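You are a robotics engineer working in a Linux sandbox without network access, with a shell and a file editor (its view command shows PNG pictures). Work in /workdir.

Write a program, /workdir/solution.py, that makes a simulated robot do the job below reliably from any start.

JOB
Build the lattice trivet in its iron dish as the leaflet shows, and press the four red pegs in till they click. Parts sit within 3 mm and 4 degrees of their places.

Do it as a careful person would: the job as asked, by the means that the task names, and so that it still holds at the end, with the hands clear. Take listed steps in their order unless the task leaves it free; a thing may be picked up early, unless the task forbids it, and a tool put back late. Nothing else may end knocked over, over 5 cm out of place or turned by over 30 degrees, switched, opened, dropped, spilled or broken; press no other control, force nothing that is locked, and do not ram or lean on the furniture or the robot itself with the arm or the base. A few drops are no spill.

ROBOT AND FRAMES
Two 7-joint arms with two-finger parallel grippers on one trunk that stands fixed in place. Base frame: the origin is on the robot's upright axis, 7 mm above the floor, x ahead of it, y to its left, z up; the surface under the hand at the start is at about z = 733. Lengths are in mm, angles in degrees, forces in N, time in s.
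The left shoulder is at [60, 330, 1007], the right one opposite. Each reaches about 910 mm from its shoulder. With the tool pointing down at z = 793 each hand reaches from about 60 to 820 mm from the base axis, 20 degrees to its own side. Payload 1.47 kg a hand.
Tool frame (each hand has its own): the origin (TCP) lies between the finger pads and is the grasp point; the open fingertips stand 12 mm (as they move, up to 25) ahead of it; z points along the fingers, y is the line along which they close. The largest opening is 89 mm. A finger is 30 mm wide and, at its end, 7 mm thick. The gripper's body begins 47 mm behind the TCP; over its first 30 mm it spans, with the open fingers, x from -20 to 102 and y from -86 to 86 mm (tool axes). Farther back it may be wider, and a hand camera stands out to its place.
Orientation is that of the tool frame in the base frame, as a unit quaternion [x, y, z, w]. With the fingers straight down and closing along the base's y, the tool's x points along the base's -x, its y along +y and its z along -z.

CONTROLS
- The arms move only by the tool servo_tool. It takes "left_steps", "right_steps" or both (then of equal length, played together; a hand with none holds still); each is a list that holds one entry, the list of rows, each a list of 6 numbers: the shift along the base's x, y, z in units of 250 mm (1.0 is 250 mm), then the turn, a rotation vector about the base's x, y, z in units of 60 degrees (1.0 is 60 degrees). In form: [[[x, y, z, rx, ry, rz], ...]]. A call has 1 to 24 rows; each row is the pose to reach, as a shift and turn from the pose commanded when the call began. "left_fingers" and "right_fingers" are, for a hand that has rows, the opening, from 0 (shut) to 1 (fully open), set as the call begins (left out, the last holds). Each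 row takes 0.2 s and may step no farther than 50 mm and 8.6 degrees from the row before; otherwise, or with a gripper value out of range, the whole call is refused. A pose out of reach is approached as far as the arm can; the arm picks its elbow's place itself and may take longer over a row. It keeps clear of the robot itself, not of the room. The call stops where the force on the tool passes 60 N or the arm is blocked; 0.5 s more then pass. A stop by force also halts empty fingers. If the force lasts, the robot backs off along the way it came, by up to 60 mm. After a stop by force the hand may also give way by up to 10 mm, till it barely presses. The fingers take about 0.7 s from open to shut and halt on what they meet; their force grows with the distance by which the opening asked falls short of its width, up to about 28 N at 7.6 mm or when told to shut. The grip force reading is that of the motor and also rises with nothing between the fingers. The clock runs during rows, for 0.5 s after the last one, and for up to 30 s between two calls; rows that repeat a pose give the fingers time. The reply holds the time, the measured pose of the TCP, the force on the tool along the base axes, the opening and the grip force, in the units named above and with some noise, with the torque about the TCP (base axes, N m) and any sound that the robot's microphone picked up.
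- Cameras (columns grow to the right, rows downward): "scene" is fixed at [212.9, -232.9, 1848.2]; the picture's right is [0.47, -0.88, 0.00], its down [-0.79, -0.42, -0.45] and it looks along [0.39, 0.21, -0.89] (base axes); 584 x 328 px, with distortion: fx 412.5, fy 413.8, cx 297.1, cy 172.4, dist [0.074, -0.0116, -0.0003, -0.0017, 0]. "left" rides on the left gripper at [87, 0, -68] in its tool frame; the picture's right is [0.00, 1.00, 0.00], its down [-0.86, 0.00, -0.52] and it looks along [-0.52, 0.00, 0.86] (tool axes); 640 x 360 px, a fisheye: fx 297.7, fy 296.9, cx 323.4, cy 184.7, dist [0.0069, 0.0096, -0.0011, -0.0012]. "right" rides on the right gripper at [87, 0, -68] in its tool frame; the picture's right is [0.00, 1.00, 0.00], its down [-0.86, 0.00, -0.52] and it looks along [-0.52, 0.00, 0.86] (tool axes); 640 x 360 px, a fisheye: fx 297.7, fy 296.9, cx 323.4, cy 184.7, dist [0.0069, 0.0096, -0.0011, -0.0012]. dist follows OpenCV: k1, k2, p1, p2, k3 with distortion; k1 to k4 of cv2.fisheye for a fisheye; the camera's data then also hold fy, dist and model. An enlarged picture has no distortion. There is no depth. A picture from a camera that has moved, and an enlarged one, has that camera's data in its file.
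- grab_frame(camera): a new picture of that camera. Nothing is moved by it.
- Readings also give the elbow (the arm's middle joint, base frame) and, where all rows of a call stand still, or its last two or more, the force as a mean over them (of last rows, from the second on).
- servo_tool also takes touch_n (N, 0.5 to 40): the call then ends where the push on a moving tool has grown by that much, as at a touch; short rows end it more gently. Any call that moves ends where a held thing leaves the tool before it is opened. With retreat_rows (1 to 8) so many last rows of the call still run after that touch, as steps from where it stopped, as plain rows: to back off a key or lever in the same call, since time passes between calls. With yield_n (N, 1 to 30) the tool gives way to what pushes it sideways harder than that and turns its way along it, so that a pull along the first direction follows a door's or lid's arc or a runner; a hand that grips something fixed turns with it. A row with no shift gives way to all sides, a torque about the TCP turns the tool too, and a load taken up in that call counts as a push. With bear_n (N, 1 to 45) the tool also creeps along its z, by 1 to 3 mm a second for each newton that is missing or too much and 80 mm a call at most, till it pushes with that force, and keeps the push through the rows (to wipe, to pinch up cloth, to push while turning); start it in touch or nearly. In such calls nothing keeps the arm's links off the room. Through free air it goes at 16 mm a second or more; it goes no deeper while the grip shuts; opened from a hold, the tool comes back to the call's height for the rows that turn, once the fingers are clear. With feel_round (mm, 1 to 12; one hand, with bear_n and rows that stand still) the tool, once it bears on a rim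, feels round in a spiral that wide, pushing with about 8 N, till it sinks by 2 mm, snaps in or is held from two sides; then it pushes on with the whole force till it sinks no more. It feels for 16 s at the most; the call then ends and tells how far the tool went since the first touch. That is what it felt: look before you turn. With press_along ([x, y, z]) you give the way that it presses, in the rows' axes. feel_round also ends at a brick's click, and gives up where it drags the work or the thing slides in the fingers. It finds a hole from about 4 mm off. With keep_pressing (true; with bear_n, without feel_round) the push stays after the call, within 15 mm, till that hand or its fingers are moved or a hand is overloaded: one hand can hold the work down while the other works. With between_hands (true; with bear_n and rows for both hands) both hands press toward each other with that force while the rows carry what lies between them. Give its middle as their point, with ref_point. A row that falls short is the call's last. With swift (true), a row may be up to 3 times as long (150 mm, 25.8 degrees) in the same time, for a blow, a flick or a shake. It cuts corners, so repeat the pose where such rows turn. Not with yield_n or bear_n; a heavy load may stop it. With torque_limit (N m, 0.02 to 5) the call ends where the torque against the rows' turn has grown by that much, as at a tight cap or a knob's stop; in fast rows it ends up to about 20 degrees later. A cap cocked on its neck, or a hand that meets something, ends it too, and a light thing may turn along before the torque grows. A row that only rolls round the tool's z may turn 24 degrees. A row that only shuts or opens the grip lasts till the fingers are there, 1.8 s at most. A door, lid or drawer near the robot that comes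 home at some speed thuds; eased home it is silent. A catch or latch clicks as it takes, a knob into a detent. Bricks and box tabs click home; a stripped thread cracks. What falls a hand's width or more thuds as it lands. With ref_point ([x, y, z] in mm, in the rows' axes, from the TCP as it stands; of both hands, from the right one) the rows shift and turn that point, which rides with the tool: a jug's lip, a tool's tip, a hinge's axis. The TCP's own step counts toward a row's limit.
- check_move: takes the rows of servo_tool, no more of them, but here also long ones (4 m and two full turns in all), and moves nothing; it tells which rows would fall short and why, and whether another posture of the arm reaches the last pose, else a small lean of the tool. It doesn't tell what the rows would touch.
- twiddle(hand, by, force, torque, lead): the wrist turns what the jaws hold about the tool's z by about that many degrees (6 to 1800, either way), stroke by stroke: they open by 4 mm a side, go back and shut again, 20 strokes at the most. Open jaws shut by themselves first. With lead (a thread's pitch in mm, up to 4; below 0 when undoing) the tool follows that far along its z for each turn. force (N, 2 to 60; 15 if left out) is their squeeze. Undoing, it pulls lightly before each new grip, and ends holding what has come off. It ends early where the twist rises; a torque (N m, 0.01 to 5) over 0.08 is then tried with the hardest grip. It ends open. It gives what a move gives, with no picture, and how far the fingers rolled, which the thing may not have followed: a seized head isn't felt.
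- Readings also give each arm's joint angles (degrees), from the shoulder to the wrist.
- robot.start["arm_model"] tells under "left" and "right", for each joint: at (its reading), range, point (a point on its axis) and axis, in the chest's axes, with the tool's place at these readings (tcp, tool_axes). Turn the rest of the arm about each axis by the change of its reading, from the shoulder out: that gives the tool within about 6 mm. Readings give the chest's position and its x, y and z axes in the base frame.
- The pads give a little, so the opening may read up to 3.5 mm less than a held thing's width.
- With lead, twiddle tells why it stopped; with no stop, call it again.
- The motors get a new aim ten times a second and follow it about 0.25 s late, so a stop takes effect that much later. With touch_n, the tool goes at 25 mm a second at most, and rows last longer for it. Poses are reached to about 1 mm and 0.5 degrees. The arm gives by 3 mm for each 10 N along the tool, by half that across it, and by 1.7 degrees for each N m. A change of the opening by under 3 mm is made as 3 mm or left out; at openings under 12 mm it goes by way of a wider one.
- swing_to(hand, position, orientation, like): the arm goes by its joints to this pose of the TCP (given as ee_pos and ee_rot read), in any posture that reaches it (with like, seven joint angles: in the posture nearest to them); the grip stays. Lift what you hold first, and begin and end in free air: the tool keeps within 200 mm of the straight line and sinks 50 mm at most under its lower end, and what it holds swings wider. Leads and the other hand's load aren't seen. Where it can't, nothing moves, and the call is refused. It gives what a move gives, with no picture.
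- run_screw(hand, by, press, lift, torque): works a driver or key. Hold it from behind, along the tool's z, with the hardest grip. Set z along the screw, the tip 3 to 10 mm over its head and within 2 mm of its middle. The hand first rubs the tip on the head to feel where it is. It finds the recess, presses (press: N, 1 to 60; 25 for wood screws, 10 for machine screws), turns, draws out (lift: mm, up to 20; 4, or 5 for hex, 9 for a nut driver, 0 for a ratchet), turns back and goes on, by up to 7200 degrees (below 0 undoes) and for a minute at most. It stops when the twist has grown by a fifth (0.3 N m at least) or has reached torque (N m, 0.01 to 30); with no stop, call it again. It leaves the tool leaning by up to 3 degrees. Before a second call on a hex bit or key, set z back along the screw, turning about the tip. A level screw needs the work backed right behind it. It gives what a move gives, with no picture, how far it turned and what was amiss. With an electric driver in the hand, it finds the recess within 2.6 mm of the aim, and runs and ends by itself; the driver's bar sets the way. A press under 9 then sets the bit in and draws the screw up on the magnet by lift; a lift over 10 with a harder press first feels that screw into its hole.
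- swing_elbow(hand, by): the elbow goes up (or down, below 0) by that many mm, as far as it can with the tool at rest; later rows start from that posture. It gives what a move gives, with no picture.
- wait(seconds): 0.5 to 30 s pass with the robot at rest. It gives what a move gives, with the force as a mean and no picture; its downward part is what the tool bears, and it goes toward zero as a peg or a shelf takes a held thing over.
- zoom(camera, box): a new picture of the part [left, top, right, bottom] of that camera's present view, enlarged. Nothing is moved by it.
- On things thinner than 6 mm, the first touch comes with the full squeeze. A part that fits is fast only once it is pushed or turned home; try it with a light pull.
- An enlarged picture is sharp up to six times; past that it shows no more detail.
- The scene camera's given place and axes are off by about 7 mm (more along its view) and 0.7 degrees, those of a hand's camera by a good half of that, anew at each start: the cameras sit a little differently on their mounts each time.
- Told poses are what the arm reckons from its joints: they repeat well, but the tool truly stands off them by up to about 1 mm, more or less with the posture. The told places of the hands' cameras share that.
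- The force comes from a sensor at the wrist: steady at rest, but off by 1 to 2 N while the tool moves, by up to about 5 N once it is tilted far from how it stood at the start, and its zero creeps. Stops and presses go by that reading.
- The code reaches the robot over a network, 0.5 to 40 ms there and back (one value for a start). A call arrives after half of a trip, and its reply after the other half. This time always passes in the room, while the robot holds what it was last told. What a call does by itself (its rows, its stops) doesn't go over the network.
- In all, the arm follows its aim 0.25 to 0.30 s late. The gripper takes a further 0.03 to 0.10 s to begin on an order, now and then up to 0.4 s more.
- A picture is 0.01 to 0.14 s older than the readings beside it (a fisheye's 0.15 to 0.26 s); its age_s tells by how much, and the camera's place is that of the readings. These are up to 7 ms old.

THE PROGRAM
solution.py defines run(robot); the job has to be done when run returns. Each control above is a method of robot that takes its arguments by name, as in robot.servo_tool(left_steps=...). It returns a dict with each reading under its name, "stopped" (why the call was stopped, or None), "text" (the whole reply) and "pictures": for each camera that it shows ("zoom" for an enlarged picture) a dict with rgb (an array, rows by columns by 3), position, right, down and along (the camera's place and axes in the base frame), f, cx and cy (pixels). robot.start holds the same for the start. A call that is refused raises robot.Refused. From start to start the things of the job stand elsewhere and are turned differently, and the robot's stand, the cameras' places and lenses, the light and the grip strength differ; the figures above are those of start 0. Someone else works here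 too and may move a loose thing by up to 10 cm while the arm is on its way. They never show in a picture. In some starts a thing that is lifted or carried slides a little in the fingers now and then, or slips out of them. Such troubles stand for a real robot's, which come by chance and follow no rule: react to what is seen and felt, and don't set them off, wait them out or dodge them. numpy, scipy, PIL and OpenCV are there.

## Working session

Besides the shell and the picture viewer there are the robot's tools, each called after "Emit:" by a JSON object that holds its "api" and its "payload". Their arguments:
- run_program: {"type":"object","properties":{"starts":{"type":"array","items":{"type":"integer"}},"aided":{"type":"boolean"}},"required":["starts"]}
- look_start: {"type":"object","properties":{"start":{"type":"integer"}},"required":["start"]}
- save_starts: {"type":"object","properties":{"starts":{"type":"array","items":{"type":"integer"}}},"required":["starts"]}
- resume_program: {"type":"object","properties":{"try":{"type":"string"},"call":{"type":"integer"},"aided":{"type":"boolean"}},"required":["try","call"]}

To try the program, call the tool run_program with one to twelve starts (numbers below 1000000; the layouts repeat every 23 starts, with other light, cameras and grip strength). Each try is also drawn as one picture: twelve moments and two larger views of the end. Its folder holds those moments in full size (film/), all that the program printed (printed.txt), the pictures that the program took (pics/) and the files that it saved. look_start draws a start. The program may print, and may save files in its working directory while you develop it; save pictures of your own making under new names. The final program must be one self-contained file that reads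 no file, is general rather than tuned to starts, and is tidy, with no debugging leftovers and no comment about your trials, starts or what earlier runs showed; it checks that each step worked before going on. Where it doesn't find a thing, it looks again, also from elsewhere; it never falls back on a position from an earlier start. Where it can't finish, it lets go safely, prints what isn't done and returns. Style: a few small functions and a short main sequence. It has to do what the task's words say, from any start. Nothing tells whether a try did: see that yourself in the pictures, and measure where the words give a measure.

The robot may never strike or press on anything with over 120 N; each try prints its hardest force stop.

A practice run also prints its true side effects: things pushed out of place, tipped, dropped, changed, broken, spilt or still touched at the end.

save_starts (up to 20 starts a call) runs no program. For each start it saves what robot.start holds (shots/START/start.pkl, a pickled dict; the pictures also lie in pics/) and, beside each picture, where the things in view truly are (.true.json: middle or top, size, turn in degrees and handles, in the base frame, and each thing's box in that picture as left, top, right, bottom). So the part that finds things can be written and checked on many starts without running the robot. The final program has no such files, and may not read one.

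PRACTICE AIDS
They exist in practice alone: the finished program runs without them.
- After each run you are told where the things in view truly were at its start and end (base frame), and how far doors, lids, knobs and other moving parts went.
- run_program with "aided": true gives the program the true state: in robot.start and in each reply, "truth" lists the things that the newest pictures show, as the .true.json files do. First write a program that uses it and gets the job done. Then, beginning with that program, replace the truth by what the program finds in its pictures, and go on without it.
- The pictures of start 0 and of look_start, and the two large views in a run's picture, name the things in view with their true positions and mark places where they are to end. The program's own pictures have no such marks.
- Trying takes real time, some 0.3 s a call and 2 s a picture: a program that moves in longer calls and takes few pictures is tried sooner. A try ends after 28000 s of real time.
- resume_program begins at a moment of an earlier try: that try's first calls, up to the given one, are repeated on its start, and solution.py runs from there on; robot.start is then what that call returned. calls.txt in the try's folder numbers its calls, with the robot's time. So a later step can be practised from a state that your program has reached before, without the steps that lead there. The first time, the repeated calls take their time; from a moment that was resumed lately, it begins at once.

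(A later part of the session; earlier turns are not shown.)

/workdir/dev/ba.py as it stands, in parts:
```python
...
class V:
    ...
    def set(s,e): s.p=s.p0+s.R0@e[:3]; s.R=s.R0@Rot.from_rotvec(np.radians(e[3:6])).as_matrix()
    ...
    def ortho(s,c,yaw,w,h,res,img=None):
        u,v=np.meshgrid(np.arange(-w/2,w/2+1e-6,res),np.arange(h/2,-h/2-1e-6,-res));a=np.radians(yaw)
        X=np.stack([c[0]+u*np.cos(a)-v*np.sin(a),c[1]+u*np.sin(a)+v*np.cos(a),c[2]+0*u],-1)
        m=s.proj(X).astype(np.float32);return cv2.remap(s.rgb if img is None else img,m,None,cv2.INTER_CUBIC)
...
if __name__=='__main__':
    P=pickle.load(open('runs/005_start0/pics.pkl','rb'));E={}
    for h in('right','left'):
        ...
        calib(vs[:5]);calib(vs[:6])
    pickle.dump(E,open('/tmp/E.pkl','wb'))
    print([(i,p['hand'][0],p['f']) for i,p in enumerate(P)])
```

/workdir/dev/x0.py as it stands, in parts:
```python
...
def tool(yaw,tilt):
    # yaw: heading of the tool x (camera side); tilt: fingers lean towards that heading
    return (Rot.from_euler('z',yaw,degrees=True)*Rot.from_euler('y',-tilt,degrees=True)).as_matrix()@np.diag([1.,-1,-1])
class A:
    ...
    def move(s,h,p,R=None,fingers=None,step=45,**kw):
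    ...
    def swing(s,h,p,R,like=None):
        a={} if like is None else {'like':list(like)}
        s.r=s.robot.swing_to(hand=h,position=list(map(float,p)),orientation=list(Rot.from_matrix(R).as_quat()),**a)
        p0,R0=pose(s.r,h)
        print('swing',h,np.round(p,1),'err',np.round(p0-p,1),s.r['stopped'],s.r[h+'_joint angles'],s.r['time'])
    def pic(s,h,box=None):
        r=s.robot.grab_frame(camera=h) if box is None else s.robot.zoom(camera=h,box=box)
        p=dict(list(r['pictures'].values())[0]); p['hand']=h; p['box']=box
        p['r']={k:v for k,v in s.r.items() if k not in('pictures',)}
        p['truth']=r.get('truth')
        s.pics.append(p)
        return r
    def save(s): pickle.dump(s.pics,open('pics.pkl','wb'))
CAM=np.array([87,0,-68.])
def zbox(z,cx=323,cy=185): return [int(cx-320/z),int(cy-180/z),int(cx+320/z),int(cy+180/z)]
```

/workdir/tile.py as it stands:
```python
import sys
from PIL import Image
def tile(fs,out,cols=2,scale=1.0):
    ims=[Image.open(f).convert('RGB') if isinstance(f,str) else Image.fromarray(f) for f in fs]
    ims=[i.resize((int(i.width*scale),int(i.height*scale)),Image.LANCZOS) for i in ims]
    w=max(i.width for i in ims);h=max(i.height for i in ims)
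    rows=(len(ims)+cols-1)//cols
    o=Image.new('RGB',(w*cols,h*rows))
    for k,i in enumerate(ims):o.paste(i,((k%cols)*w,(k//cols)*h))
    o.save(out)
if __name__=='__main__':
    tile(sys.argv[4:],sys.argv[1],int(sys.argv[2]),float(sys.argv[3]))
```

```bash
cd /workdir && cat > dev/m1.py <<'EOF'
import sys;sys.path.insert(0,'dev');sys.path.insert(0,'.')
from ba import *
from tile import tile
P=pickle.load(open('runs/005_start0/pics.pkl','rb'));E=pickle.load(open('/tmp/E.pkl','rb'))
vs=[V(p) for p in P]
for v in vs:v.set(E[v.hand])
from scipy.ndimage import gaussian_filter1d as g1
from scipy.signal import find_peaks
def edges(v,c,yaw,w,h=3,thr=3,res=.05):
    o=v.ortho(c,yaw,w,h,res).astype(float).mean(0);d=g1(o,3,axis=0,order=1)/res;m=np.linalg.norm(d,axis=1)
    k=find_peaks(m,height=thr,prominence=thr*.6)[0];return ' '.join(f'{i*res-w/2:.2f}({int(m[i]*np.sign(d[i].sum()))})' for i in k)
EOF
python - <<'EOF'
exec(open('dev/m1.py').read())
print('long maple along',edges(vs[21],[633,277,753],95,240,6,25))
print('long maple along z6',edges(vs[22],[633,277,753],95,70,6,20))
print('long maple across',edges(vs[22],[633,277,753],5,30,10,20))
print('short maple along',edges(vs[23],[532,251,753],106,200,3,25))
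print('short walnut along',edges(vs[7],[641,-288,753],112,180,2,15))
print('short walnut along z4',edges(vs[8],[641,-288,753],112,110,2,15))
print('short walnut across',edges(vs[8],[641,-288,753],22,30,10,15))
for v in (vs[12],vs[30]):
  for s in(-1,1):
    c=np.array([667,-25,744])+s*48*np.array([np.cos(np.radians(95)),np.sin(np.radians(95)),0])
    print('lugs',edges(v,c,5,110,6,12))
print('dish',edges(vs[11],[667,-25,750],5,245,3,12))
print('dish',edges(vs[11],[667,-25,750],95,245,3,12))
tile([vs[i].rgb for i in (22,26,28,10,12,14)],'/tmp/a.png',3,0.9)
EOF
```

```text
long maple along -71.90(370) -61.65(63) -31.45(-98) -29.95(47) -15.20(78) -14.10(96) 14.70(-29) 15.90(-57) 28.80(-31) 32.15(106) 33.55(127) 62.40(-61) 73.95(-43) 76.10(-58) 77.45(-253)
long maple along z6 -33.65(608) -33.20(-35) -31.90(-109) -30.95(-24) -30.45(60) -15.65(119) -14.55(135) 14.25(-44) 15.40(-87) 27.85(-42) 30.55(33) 31.70(145) 33.10(178)
long maple across -8.80(146) 7.00(-272) 10.85(28)
short maple along -60.85(408) -31.60(-50) -29.90(-61) -28.80(75) -16.25(-28) -12.95(114) 16.05(-63) 17.15(46) 29.45(-40) 34.80(109) 64.00(-76) 65.10(-675)
short walnut along -76.90(20) -55.55(-69) -48.75(69) 49.45(-104) 53.50(-15) 55.85(126) 77.10(-50) 77.75(87) 78.40(-19)
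short walnut along z4 -51.55(132) -50.00(101) 47.50(-175) 52.00(-37) 54.40(228)
short walnut across -7.80(-148) -7.40(54) 8.15(-67)
lugs -42.35(-31) -40.95(62) -37.90(-107) -36.75(30) -32.55(13) -12.25(42) -9.35(-80) -7.30(18) -6.45(14) 9.80(-28) 11.95(85) 14.45(21) 14.95(-103) 15.85(20) 39.40(-49) 40.55(97) 43.55(-112) 44.95(63)
lugs -43.20(-148) -41.80(212) -38.75(-181) -36.50(49) -13.40(-22) -13.00(93) -12.55(-15) -10.20(-180) -7.20(51) 8.90(-102) 11.10(142) 13.30(-14) 14.05(-127) 15.05(37) 38.60(-97) 39.75(181) 40.20(-54) 42.75(-162) 44.10(114)
lugs -42.60(-24) -41.25(54) -38.70(13) -38.10(-71) -36.95(29) -18.30(-12) -12.75(43) -9.90(-56) -7.65(31) 6.55(-13) 9.10(-29) 11.20(73) 13.70(13) 14.25(-62) 15.15(16) 38.45(-49) 39.55(80) 42.55(-98) 43.90(66)
lugs -42.95(-147) -41.65(184) -38.55(-164) -36.40(64) -13.45(-38) -13.00(89) -10.20(-177) -7.35(70) 8.70(-105) 10.85(136) 13.80(-125) 14.80(44) 38.10(-95) 39.20(167) 39.75(-39) 42.20(-131) 43.60(77) 45.45(12)
dish -119.50(-219) -118.70(61) -113.75(-21) -112.70(-115) -108.40(101) 106.65(-43) 111.15(71) 111.85(-17) 117.75(184) 121.20(16)
dish -120.55(235) -120.05(-24) -115.45(-82) -109.65(37) -108.85(-67) -104.35(33) 108.80(-16) 110.85(-89) 115.65(87) 121.20(-60) 121.90(155)
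```

View /tmp/a.png

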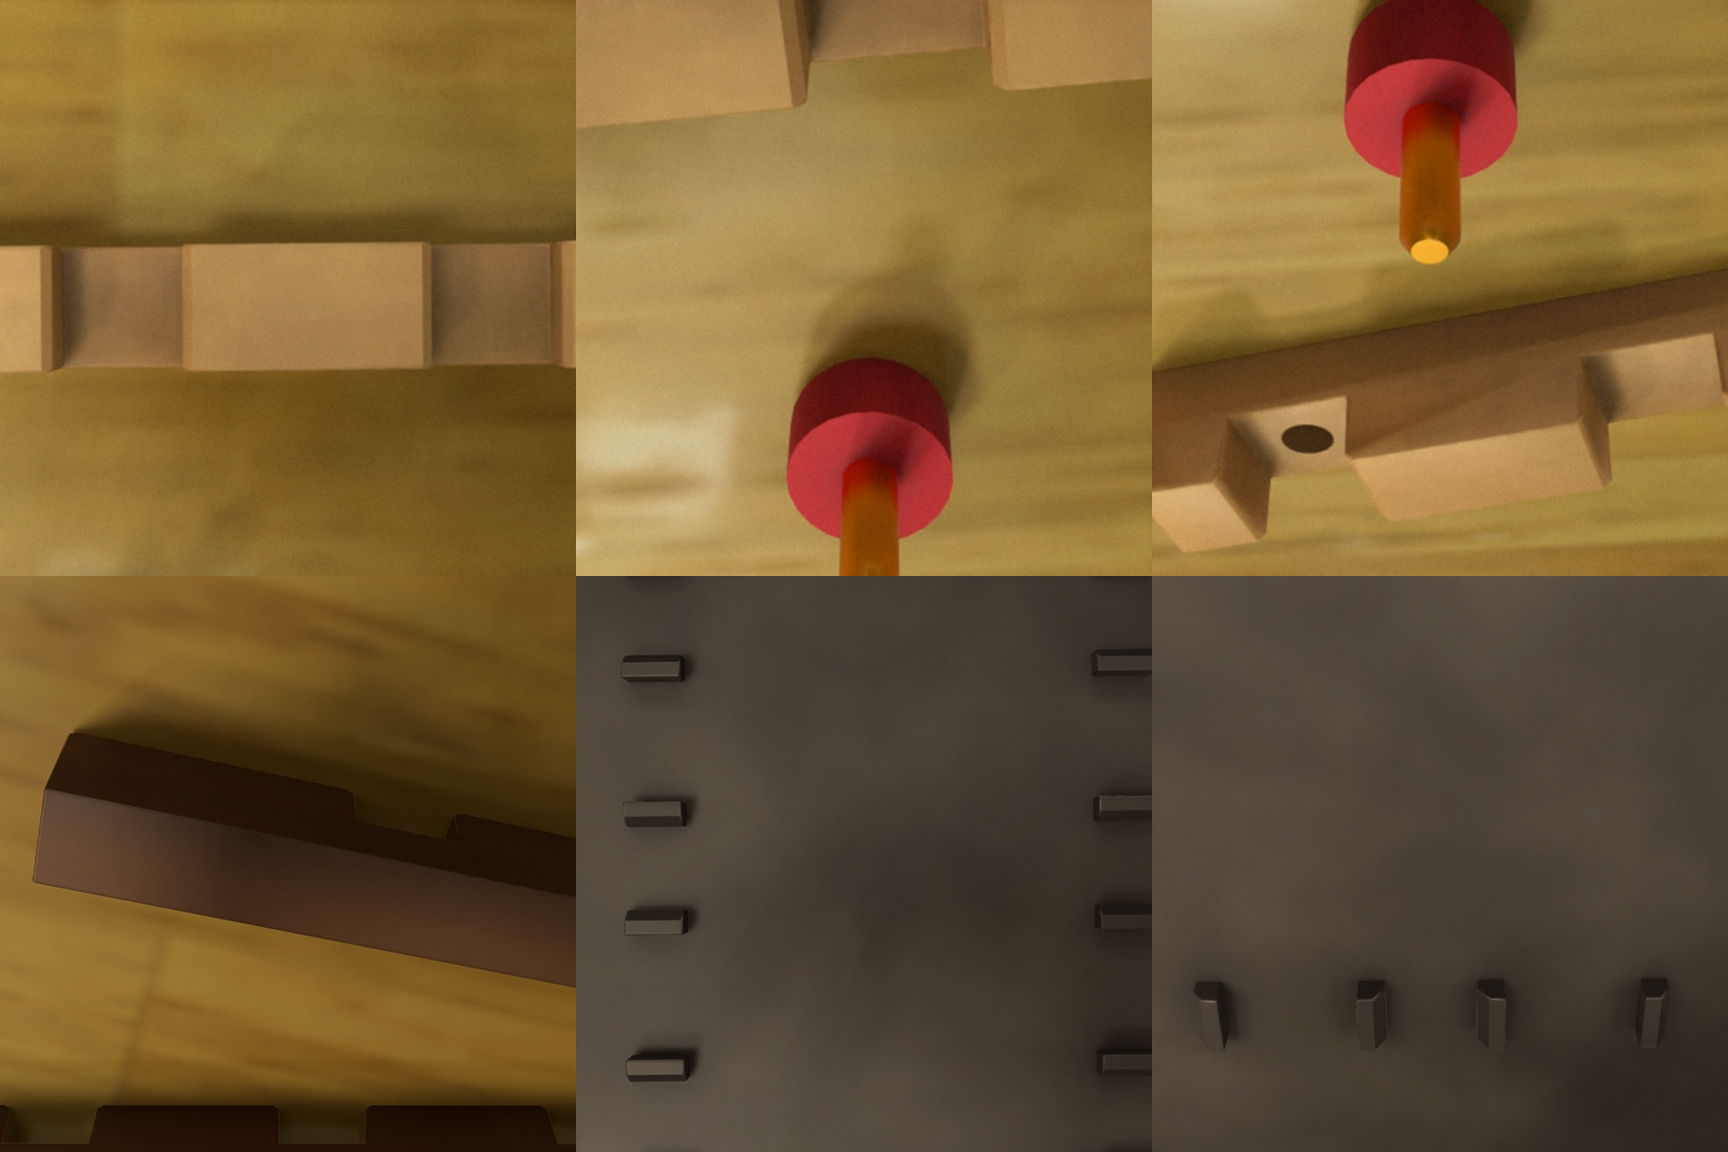

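```bash
cd /workdir && cat > dev/ik0.py <<'EOF'
def rot(axis,deg):
    return Rot.from_rotvec(np.multiply.outer(np.radians(deg),np.eye(3)['xyz'.index(axis)])).as_matrix()
def postures(h,p,R):
    S=np.array([60,330 if h=='left' else -330,1007.]);a=np.array([52.5,0,293]);b=np.array([-77.5,0,342.5]);c=np.array([-76,0,246.8])
    q7=np.tile(np.arange(-170,171,2.),2);sg=np.repeat([1,-1],len(q7)//2)
    R6=R@np.diag([-1,-1,1.])@rot('z',-q7);W=p-S-R6@c
    la,lb=np.linalg.norm(a),np.linalg.norm(b)
    c4=((W**2).sum(1)-la**2-lb**2)/(2*la*lb)
    q4=np.degrees(np.arccos(a@b/la/lb)+np.arccos(c4.clip(-1,1)))
    w4=rot('y',-q4)@a+b;w6=np.einsum('nji,nj->ni',R6,W)
    c6=w4[:,2]/np.hypot(w6[:,0],w6[:,2])
    q6=(np.degrees(sg*np.arccos(c6.clip(-1,1))-np.arctan2(w6[:,0],w6[:,2]))+180)%360-180
    w5=np.einsum('nij,nj->ni',rot('y',q6),w6)
    q5=np.degrees(np.arctan2(w4[:,1],w4[:,0])-np.arctan2(w5[:,1],w5[:,0]))
    e=Rot.from_matrix(R6@rot('y',-q6)@rot('z',-q5)@rot('y',-q4)).as_euler('ZYZ',degrees=True)
    q=np.c_[e,q4,q5,q6,q7][(abs(c4)<1)&(abs(c6)<1)]
    q=np.r_[q,q*[1,-1,1,1,1,1,1]+[180,0,180,0,0,0,0]]
    if h=='left': q=q*[-1,1,-1,1,-1,1,-1]
    q=(q+180)%360-180
    return q[(abs(q)<170).all(1)&(abs(q[:,1])<110)&(q[:,5]>-90)]
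def go(a,h,p,R):
    q=postures(h,np.array(p,float),R);q=q[np.argmin(abs(q[:,2])+.1*abs(q[:,4])+.05*abs(q[:,0]))];print('  want',q.round(1))
    try:a.swing(h,np.array(p,float),R,q)
    except a.robot.Refused as e: print('REFUSED',e)
EOF
cat dev/x0.py dev/ik0.py - > solution.py <<'EOF'
def run(robot):
    a=A(robot)
    go(a,'right',[500,-150,900],tool(-90,0))
    R=tool(-90,121.2)
    go(a,'left',np.array([500,150,1050])-R@CAM,R)
    for f in (89,34,16,0):
        a.move('right',[500,-150,980],fingers=f); robot.wait(seconds=1); a.r=robot.wait(seconds=.5); a.pic('left',zbox(2.5))
    go(a,'right',[500,-150,980],tool(0,0))
    a.pic('left',zbox(2.5));a.pic('left',zbox(1.2))
    a.pic('scene',[0,0,584,328])
    go(a,'left',[450,300,1000],tool(0,0))
    go(a,'right',[480,-100,800],tool(0,0))
    T=np.array([480,-100,775.]);RT=tool(0,0)
    for k in range(10):
        if k==5: T=T+[.5,-.5,0]
        a.move('right',T,RT)
    for k in range(3):
        r=robot.wait(seconds=.5);print(r['right_ee_pos'],r['right_ee_rot'],r['right_ft_force'])
    a.r=r
    for tn in (2,4):
        a.move('right',[480,-100,745.],RT,step=3,touch_n=tn);print(a.r['text'][:200])
        a.r=r=robot.wait(seconds=.5);print(r['right_ee_pos'],r['right_ft_force'])
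        a.move('right',T,RT)
    a.move('right',[480,-100,830.],RT)
    a.move('right',[667,-25,830.],RT)
    a.move('right',[667,-25,780.],RT)
    a.move('right',[667,-25,756.],RT,step=1,touch_n=3)
    a.move('right',[667,-25,830.],RT)
    print(robot.check_move(right_steps=[[[0,0,.1,0,0,0],[1,0,0,0,0,0]]]))
    print(robot.check_move(right_steps=[[[0,0,.1,0,0,0]]]))
    for b in ([163,0,483,48],[163,-100,483,48],[300,160,340,200],[100.5,100.2,400.7,300.1]):
        try: a.pic('right',b);p=a.pics[-1];print(b,p['f'],p['cx'],p['cy'],p['rgb'].shape)
        except robot.Refused as e: print(b,e)
    a.save()
EOF
```

```text
(no output)
```

Emit:
{"api": "run_program", "payload": {"starts": [0]}}

```text
start 0: the program ran to its end; ended at 56 s after 54 calls; force stops 0; side effects: none; picture: runs/006_start0/film.png
truly, at the start (base frame, mm): short maple slat middle [532.0, 251.0, 743.0], turned -74.0 degrees; long maple slat middle [633.0, 277.0, 743.0], turned -85.0 degrees; short maple slat middle [431.0, 119.0, 743.0], turned -106.0 degrees; short walnut slat middle [641.0, -288.0, 743.0], turned -68.0 degrees; long walnut slat middle [450.0, -263.0, 743.0], turned -50.0 degrees; long walnut slat middle [714.0, -324.0, 743.0], turned -82.0 degrees; short walnut slat middle [890.0, -340.0, 743.0], turned 117.0 degrees; red peg middle [574.0, 303.0, 747.0], turned -122.0 degrees; red peg middle [759.0, 404.0, 747.0], turned 171.0 degrees; red peg middle [781.0, 337.0, 747.0], turned -30.0 degrees; red peg middle [403.0, -16.0, 747.0], turned 129.0 degrees; setting wheel middle [507.0, 483.0, 738.0], turned -85.0 degrees; peg block middle [700.0, 269.0, 751.0], turned -85.0 degrees; mill crank middle [571.0, 506.0, 749.0], turned -85.0 degrees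; trivet dish middle [667.0, -25.0, 741.0], turned -85.0 degrees; thumb nut middle [499.0, 539.0, 739.0], turned -85.0 degrees
truly, at the end (base frame, mm): short maple slat middle [532.0, 251.0, 743.0], turned -74.0 degrees; long maple slat middle [633.0, 277.0, 743.0], turned -85.0 degrees; short maple slat middle [431.0, 119.0, 743.0], turned -106.0 degrees; short walnut slat middle [641.0, -288.0, 743.0], turned -68.0 degrees; long walnut slat middle [450.0, -263.0, 743.0], turned -50.0 degrees; long walnut slat middle [714.0, -324.0, 743.0], turned -82.0 degrees; short walnut slat middle [890.0, -340.0, 743.0], turned 117.0 degrees; red peg middle [574.0, 303.0, 747.0], turned -122.0 degrees; red peg middle [759.0, 404.0, 747.0], turned 171.0 degrees; red peg middle [781.0, 337.0, 747.0], turned -30.0 degrees; red peg middle [403.0, -16.0, 747.0], turned 129.0 degrees; trivet dish middle [667.0, -25.0, 741.0], turned -85.0 degrees; leaflet middle [938.0, -24.0, 865.0], turned -87.0 degrees; peg block middle [700.0, 269.0, 751.0], turned -85.0 degrees; setting wheel middle [507.0, 483.0, 738.0], turned -85.0 degrees; mill crank middle [571.0, 506.0, 749.0], turned -85.0 degrees
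left_ee_rot: [1.0, -0.001, 0.0, 0.0]
left_ft_force: [0.0, -0.1, 0.0]
left_moment: [0.02, 0.01, 0.0]
left_grip_width: 88.8
left_gripper_force: 0.0
left_joi
[480.2, -100.9, 757.3] [-0.1, 0.1, 0.1]
move right [ 480.5 -100.5  775. ] err [-0.3 -0.2 -0.4] 0.47 None [29.7, 20.0, -1.0, 126.5, 0.6, 33.5, 27.8] F [0.1, 0.2, 0.0] w 0.0 t 43.2
move right [ 480. -100.  745.] err [ 0.   0.1 12.4] 0.16 stopped in row 8 (right hand): the force on the tool changed by as much as was asked; the commanded pose now lies on the row's line, as far along as the tool got [29.7, 22.5, -1.0, 126.5, 0.7, 31.2, 28.3] F [0.1, 0.0, -0.3] w 0.0 t 45.4
time: 45.4
left_ee_pos: [450.1, 300.3, 999.6]
left_ee_rot: [1.0, -0.001, 0.0, 0.0]
left_ft_force: [0.0, -0.1, 0.0]
left_moment: [0.02, 0.0, 0.0]
left_grip_width: 88.8
left_gripper_force: 0.0
left_join
[480.0, -99.9, 757.4] [0.0, 0.2, -0.2]
move right [ 480.5 -100.5  775. ] err [ 0.6 -0.7 -0.3] 0.49 None [29.2, 20.0, -0.8, 126.6, 1.2, 33.4, 27.5] F [0.3, -0.2, -0.1] w 0.0 t 47.2
move right [ 480. -100.  830.] err [-1.3  0.1 -0.8] 0.11 None [29.7, 12.8, -0.9, 125.6, 0.3, 41.5, 28.6] F [-0.1, -0.3, -0.7] w 0.0 t 48.1
move right [667. -25. 830.] err [1.6 0.6 1.4] 0.11 None [27.1, 51.3, -0.8, 63.1, 0.7, 65.7, 26.3] F [0.4, 0.4, 0.5] w 0.0 t 49.7
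move right [667. -25. 780.] err [-0.5  0.6 -0.1] 0.16 None [27.2, 54.4, -0.7, 66.4, 0.7, 59.1, 26.4] F [0.0, 0.3, 0.2] w 0.0 t 50.7
move right [667. -25. 756.] err [-0.3 -0.7  8.3] 0.11 stopped in row 18 (right hand): the force on the tool changed by as much as was asked; the commanded pose now lies on the row's line, as far along as the tool got [27.1, 55.7, -0.7, 66.6, 0.7, 57.6, 26.3] F [-0.4, 0.2, 0.4] w 0.0 t 54.9
move right [667. -25. 830.] err [-0.7  0.5  0. ] 0.16 None [27.2, 50.9, -0.7, 64.1, 0.6, 65.2, 26.5] F [-0.1, 0.0, 0.1] w 0.0 t 56.0
{'stopped': None, 'text': 'right hand would fall short: row 2 (row 2: the arm is stretched; short by 208.0 mm and 0.0 degrees; no clear posture reaches the last pose from here)', 'right hand would fall short': 'row 2 (row 2: the arm is stretched; short by 208.0 mm and 0.0 degrees; no clear posture reaches the last pose from here)', 'pictures': {}}
{'stopped': None, 'text': 'every row is in reach', 'every row is in reach': '', 'pictures': {}}
[163, 0, 483, 48] 461.1 320.8 619.2 (640, 640, 3)
[163, -100, 483, 48] -100 is not a number from 0 to 360
[300, 160, 340, 200] 2387.5 347.6 357.7 (640, 640, 3)
[100.5, 100.2, 400.7, 300.1] 507.1 498.0 282.2 (640, 640, 3)
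```

```bash
cd /workdir && d=$(ls -d runs/* | tail -1); head -36 $d/printed.txt | cut -c1-230 | sed 's/None \[[^]]*\] F/F/' | grep -v '^left_\|^time'
```

```text
  want [ 25.    5.5  -2.8 122.    0.3  52.5 112. ]
swing right [ 500. -150.  900.] err [ 0.   0.1 -0.2] None [25.2, 5.5, -3.0, 122.0, 0.3, 52.5, 112.1] 6.0
  want [ 5.000e+00  3.260e+01  1.000e-01  1.242e+02  1.078e+02  1.164e+02
 -1.540e+02]
REFUSED it found no way there; nothing moved
move right [ 500 -150  980] err [-0.6 -0.7  0. ] 0.23 F [0.1, -0.3, -0.2] w 88.8 t 7.0
move right [ 500 -150  980] err [0.  0.9 0.1] 0.16 F [-0.1, 0.1, -0.1] w 34.0 t 10.8
move right [ 500 -150  980] err [ 0.6 -0.1  0.1] 0.0 F [0.0, -0.1, -0.2] w 16.1 t 14.4
move right [ 500 -150  980] err [-0.4 -0.7  0. ] 0.0 F [0.2, 0.0, -0.2] w 0.0 t 18.1
  want [ 46.5   0.7 -24.3 114.    0.3  65.3  22. ]
swing right [ 500. -150.  980.] err [-0.2 -0.3  0. ] None [23.7, 0.6, -1.5, 114.1, 0.0, 65.3, 22.4] 23.2
  want [  2.7 -16.2   1.5 128.2   0.5  68.    4. ]
swing left [ 450.  300. 1000.] err [ 0.   0.6 -0.6] None [2.8, -16.2, 1.4, 128.2, 0.4, 68.0, 4.0] 27.0
  want [ 30.8  16.6  -2.1 126.2   1.   37.2  28. ]
swing right [ 480. -100.  800.] err [-0.2  0.6 -0.2] None [30.1, 16.7, -1.3, 126.1, 0.6, 37.3, 28.4] 28.3
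move right [ 480. -100.  775.] err [ 0.3 -1.   0.5] 0.11 F [0.2, 0.2, 0.1] w 0.0 t 29.1
move right [ 480. -100.  775.] err [-0.5 -0.1 -0.6] 0.11 F [-0.2, 0.3, -0.1] w 0.0 t 29.9
move right [ 480. -100.  775.] err [0.8 0.3 0.4] 0.46 F [-0.1, 0.1, 0.0] w 0.0 t 30.6
move right [ 480. -100.  775.] err [-0.5  0.   0.4] 0.11 F [0.1, 0.1, -0.1] w 0.0 t 31.4
move right [ 480. -100.  775.] err [ 0.7  0.4 -0.6] 0.11 F [0.2, 0.5, 0.1] w 0.0 t 32.2
move right [ 480.5 -100.5  775. ] err [-0.6 -0.8  0.4] 0.16 F [-0.1, -0.1, 0.0] w 0.0 t 33.0
move right [ 480.5 -100.5  775. ] err [-0.1  0.7 -0.8] 0.11 F [-0.1, 0.1, 0.0] w 0.0 t 33.8
move right [ 480.5 -100.5  775. ] err [ 0.3 -0.3  0.5] 0.34 F [0.0, -0.2, 0.1] w 0.0 t 34.5
move right [ 480.5 -100.5  775. ] err [0.1 0.4 0.6] 0.16 F [0.3, 0.0, -0.2] w 0.0 t 35.3
move right [ 480.5 -100.5  775. ] err [-0.1  0.5 -0.7] 0.11 F [-0.2, 0.3, -0.1] w 0.0 t 36.1
[480.4, -100.0, 774.3] [1.0, -0.001, 0.0, 0.0] [0.0, 0.1, 0.1]
[480.4, -99.9, 774.3] [1.0, -0.001, 0.0, 0.0] [-0.2, 0.2, -0.2]
[480.4, -100.0, 774.3] [1.0, -0.001, 0.0, 0.0] [-0.2, 0.2, -0.2]
move right [ 480. -100.  745.] err [ 0.2 -0.8 12.3] 0.11 stopped in row 8 (right hand): the force on the tool changed by as much as was asked; the commanded pose now lies on the row's line, as far along as the tool got [29.8, 22.4
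```

```bash
cd /workdir && cat dev/x0.py dev/ik0.py - > solution.py <<'EOF'
def run(robot):
    import sys
    sys.stdout=open('log.txt','w',buffering=1)
    a=A(robot)
    go(a,'right',[500,-100,980],tool(0,0))
    R=tool(-90,58.8)@rot('z',180)
    R=Rot.from_matrix(np.array([[0,0,-1.],[-1,0,0],[0,1,0]])).as_matrix()
    R=tool(90,-58.8)
    go(a,'left',np.array([500,200,1050])-R@CAM,R)
    for f in (89,34,16,0):
        a.move('right',[500,-100,980],fingers=f); a.r=robot.wait(seconds=1); a.pic('left',zbox(2.5))
    a.pic('left',zbox(1.2))
    go(a,'right',[500,-100,980],tool(90,0))
    a.pic('left',zbox(2.5));a.pic('left',zbox(1.2))
    go(a,'left',[450,300,1000],tool(0,0))
    go(a,'right',[560,-100,800],tool(0,0))
    def show(tag,r):
        out=[r['right_ee_pos']]+[robot.wait(seconds=s)['right_ee_pos'] for s in(.5,.5,2)]
        print(tag,' '.join(str(np.round(np.array(o)-cmd,1)) for o in out),r['right_ee_rot'])
    cmd=np.array([560,-100,800.]);show('swing',a.r)
    for d in [[0,0,0],[0,0,0],[.3,0,0],[.3,0,0],[.3,0,0],[-.3,0,0],[-.3,0,0],[-.3,0,0],[0,.3,0],[0,.3,0],[0,.3,0],[0,-.3,0],[0,-.3,0],[0,-.3,0],[0,0,-5],[0,0,-5],[0,0,5],[0,0,5],[10,0,0],[-10,0,0],[0,10,0],[0,-10,0],[0,10,0],[0,-10,0],[0,0,-10],[0,0,10],[0,0,-10]]:
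        cmd=cmd+d;show(d,robot.servo_tool(right_steps=[[list(np.array(d)/250)+[0,0,0]]]))
    a.save()
EOF
```

```text
(no output)
```

Emit:
{"api": "run_program", "payload": {"starts": [0], "aided": true}}

```text
start 0: the program ran to its end; ended at 177 s after 131 calls; force stops 0; side effects: none; picture: runs/007_start0/film.png
truly, at the start (base frame, mm): short maple slat middle [532.0, 251.0, 743.0], turned -74.0 degrees; long maple slat middle [633.0, 277.0, 743.0], turned -85.0 degrees; short maple slat middle [431.0, 119.0, 743.0], turned -106.0 degrees; short walnut slat middle [641.0, -288.0, 743.0], turned -68.0 degrees; long walnut slat middle [450.0, -263.0, 743.0], turned -50.0 degrees; long walnut slat middle [714.0, -324.0, 743.0], turned -82.0 degrees; short walnut slat middle [890.0, -340.0, 743.0], turned 117.0 degrees; red peg middle [574.0, 303.0, 747.0], turned -122.0 degrees; red peg middle [759.0, 404.0, 747.0], turned 171.0 degrees; red peg middle [781.0, 337.0, 747.0], turned -30.0 degrees; red peg middle [403.0, -16.0, 747.0], turned 129.0 degrees; setting wheel middle [507.0, 483.0, 738.0], turned -85.0 degrees; peg block middle [700.0, 269.0, 751.0], turned -85.0 degrees; mill crank middle [571.0, 506.0, 749.0], turned -85.0 degrees; trivet dish middle [667.0, -25.0, 741.0], turned -85.0 degrees; thumb nut middle [499.0, 539.0, 739.0], turned -85.0 degrees
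truly, at the end (base frame, mm): short maple slat middle [532.0, 251.0, 743.0], turned -74.0 degrees; long maple slat middle [633.0, 277.0, 743.0], turned -85.0 degrees; short maple slat middle [431.0, 119.0, 743.0], turned -106.0 degrees; short walnut slat middle [641.0, -288.0, 743.0], turned -68.0 degrees; long walnut slat middle [450.0, -263.0, 743.0], turned -50.0 degrees; long walnut slat middle [714.0, -324.0, 743.0], turned -82.0 degrees; short walnut slat middle [890.0, -340.0, 743.0], turned 117.0 degrees; red peg middle [574.0, 303.0, 747.0], turned -122.0 degrees; red peg middle [759.0, 404.0, 747.0], turned 171.0 degrees; red peg middle [781.0, 337.0, 747.0], turned -30.0 degrees; red peg middle [403.0, -16.0, 747.0], turned 129.0 degrees; trivet dish middle [667.0, -25.0, 741.0], turned -85.0 degrees; setting wheel middle [507.0, 483.0, 738.0], turned -85.0 degrees; mill crank middle [571.0, 506.0, 749.0], turned -85.0 degrees; peg block middle [700.0, 269.0, 751.0], turned -85.0 degrees; thumb nut middle [499.0, 539.0, 739.0], turned -85.0 degrees
```

```bash
cd /workdir && d=$(ls -d runs/* | tail -1); cat $d/log.txt | grep -v '^move\|want'| cut -c1-200; python tile.py /tmp/a.png 3 0.9 $(ls $d/pics/*zoom.png | sed -n '1p;2p;4,7p')
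```

```text
swing right [ 500. -100.  980.] err [ 0.1 -0.2 -0.5] None [28.4, 4.6, -0.9, 109.4, 0.0, 66.0, 27.9] 4.4
swing left [ 500.    96.8 1089.2] err [ 0.1 -0.2 -0.1] None [11.1, -5.4, -5.5, 119.1, 62.2, 73.2, 72.1] 9.4
swing right [ 500. -100.  980.] err [ 0.1 -0.1 -0.1] None [24.5, 4.5, 3.2, 109.5, -0.3, 65.8, -62.3] 22.3
swing left [ 450.  300. 1000.] err [ 0.3  0.4 -0.5] None [4.6, -16.1, -0.2, 128.2, -0.2, 68.0, 4.6] 24.5
swing right [ 560. -100.  800.] err [0.  0.  0.3] None [26.9, 27.9, -2.5, 108.6, 1.7, 43.9, 23.5] 26.9
swing [0.  0.  0.3] [0.  0.1 0.6] [0.  0.1 0.5] [0.  0.1 0.5] [1.0, 0.0, -0.002, 0.001]
[0, 0, 0] [0.  0.1 0.5] [0.  0.1 0.5] [0.  0.1 0.5] [0.  0.1 0.5] [1.0, 0.001, -0.002, 0.001]
[0, 0, 0] [0.  0.1 0.5] [0.  0.1 0.5] [0.  0.1 0.5] [0.  0.  0.5] [1.0, 0.001, -0.002, 0.001]
[0.3, 0, 0] [-0.3  0.1  0.5] [-0.3  0.1  0.6] [-0.3  0.1  0.6] [-0.3  0.   0.6] [1.0, 0.001, -0.002, 0.001]
[0.3, 0, 0] [-0.6  0.1  0.5] [-0.6  0.1  0.6] [-0.6  0.1  0.5] [-0.6  0.1  0.5] [1.0, 0.001, -0.002, 0.001]
[0.3, 0, 0] [0.1 0.4 0.4] [0.  0.3 0.4] [0.  0.3 0.3] [0.  0.3 0.3] [1.0, 0.001, -0.002, 0.001]
[-0.3, 0, 0] [0.3 0.3 0.4] [0.3 0.3 0.4] [0.3 0.3 0.3] [0.3 0.3 0.4] [1.0, 0.001, -0.002, 0.001]
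[-0.3, 0, 0] [-0.2 -0.1  0.3] [-0.1  0.   0.4] [-0.1  0.   0.4] [-0.1  0.   0.4] [1.0, 0.001, -0.002, 0.001]
[-0.3, 0, 0] [0.2 0.  0.4] [0.2 0.  0.4] [0.2 0.  0.4] [0.2 0.  0.4] [1.0, 0.001, -0.002, 0.001]
[0, 0.3, 0] [ 0.2 -0.3  0.4] [ 0.2 -0.3  0.4] [ 0.2 -0.3  0.4] [ 0.2 -0.3  0.4] [1.0, 0.001, -0.002, 0.001]
[0, 0.3, 0] [ 0.2 -0.6  0.4] [ 0.2 -0.6  0.4] [ 0.2 -0.6  0.4] [ 0.2 -0.6  0.4] [1.0, 0.001, -0.002, 0.001]
[0, 0.3, 0] [-0.3  0.1  0.2] [-0.3 -0.1  0.3] [-0.3 -0.1  0.3] [-0.3  0.   0.3] [1.0, 0.001, -0.002, 0.001]
[0, -0.3, 0] [-0.3  0.3  0.3] [-0.3  0.3  0.3] [-0.3  0.3  0.3] [-0.3  0.3  0.3] [1.0, 0.001, -0.002, 0.001]
[0, -0.3, 0] [ 0.1 -0.5  0.1] [ 0.  -0.3  0.1] [ 0.  -0.3  0.1] [ 0.  -0.3  0.1] [1.0, 0.001, -0.002, 0.001]
[0, -0.3, 0] [0.  0.  0.1] [0.  0.  0.1] [0.  0.  0.1] [0.  0.  0.1] [1.0, 0.001, -0.002, 0.001]
[0, 0, -5] [ 0.4  0.1 -0.5] [ 0.5  0.1 -0.1] [ 0.5  0.1 -0.2] [ 0.5  0.1 -0.2] [1.0, 0.001, -0.002, 0.001]
[0, 0, -5] [-0.5 -0.3 -0.3] [-0.3 -0.3  0. ] [-0.3 -0.3  0. ] [-0.3 -0.3  0. ] [1.0, 0.001, -0.002, 0.001]
[0, 0, 5] [-0.2 -0.1  0.2] [-0.1  0.   0. ] [0. 0. 0.] [-0.1 -0.1  0. ] [1.0, 0.001, -0.002, 0.001]
[0, 0, 5] [-0.3 -0.1  0.1] [ 0.1  0.  -0.1] [0.1 0.  0. ] [0.1 0.  0. ] [1.0, 0.001, -0.002, 0.001]
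[10, 0, 0] [ 0.  -0.5  0.3] [-0.5 -0.5  0.1] [-0.5 -0.4  0.1] [-0.4 -0.5  0.1] [1.0, 0.001, -0.002, 0.0]
[-10, 0, 0] [-0.6 -0.2 -0.4] [-0.2 -0.3 -0.3] [-0.2 -0.3 -0.3] [-0.2 -0.3 -0.3] [1.0, 0.001, -0.002, 0.001]
[0, 10, 0] [0.2 0.2 0. ] [0.1 0.5 0.2] [0.1 0.5 0.2] [0.1 0.5 0.2] [1.0, 0.001, -0.002, 0.001]
[0, -10, 0] [-0.4 -0.4 -0.2] [-0.2 -0.3 -0.1] [-0.2 -0.3 -0.1] [-0.2 -0.3 -0.1] [1.0, 0.001, -0.002, 0.0]
[0, 10, 0] [-0.1  0.2  0.1] [-0.2  0.2  0.2] [-0.2  0.2  0.2] [-0.2  0.2  0.2] [1.0, 0.001, -0.002, 0.001]
[0, -10, 0] [0.3 0.4 0.1] [ 0.2  0.5 -0.1] [0.2 0.5 0. ] [0.3 0.5 0. ] [1.0, 0.001, -0.002, 0.0]
[0, 0, -10] [-0.3  0.2  0.1] [-0.3  0.2  0.5] [-0.3  0.3  0.4] [-0.3  0.2  0.5] [1.0, 0.001, -0.002, 0.001]
[0, 0, 10] [-0.8  0.1 -0.1] [-0.7  0.2 -0.3] [-0.7  0.2 -0.2] [-0.7  0.2 -0.2] [1.0, 0.001, -0.002, 0.001]
[0, 0, -10] [-0.4  0.3  0.2] [-0.4  0.3  0.4] [-0.4  0.3  0.4] [-0.4  0.3  0.4] [1.0, 0.001, -0.002, 0.001]
```

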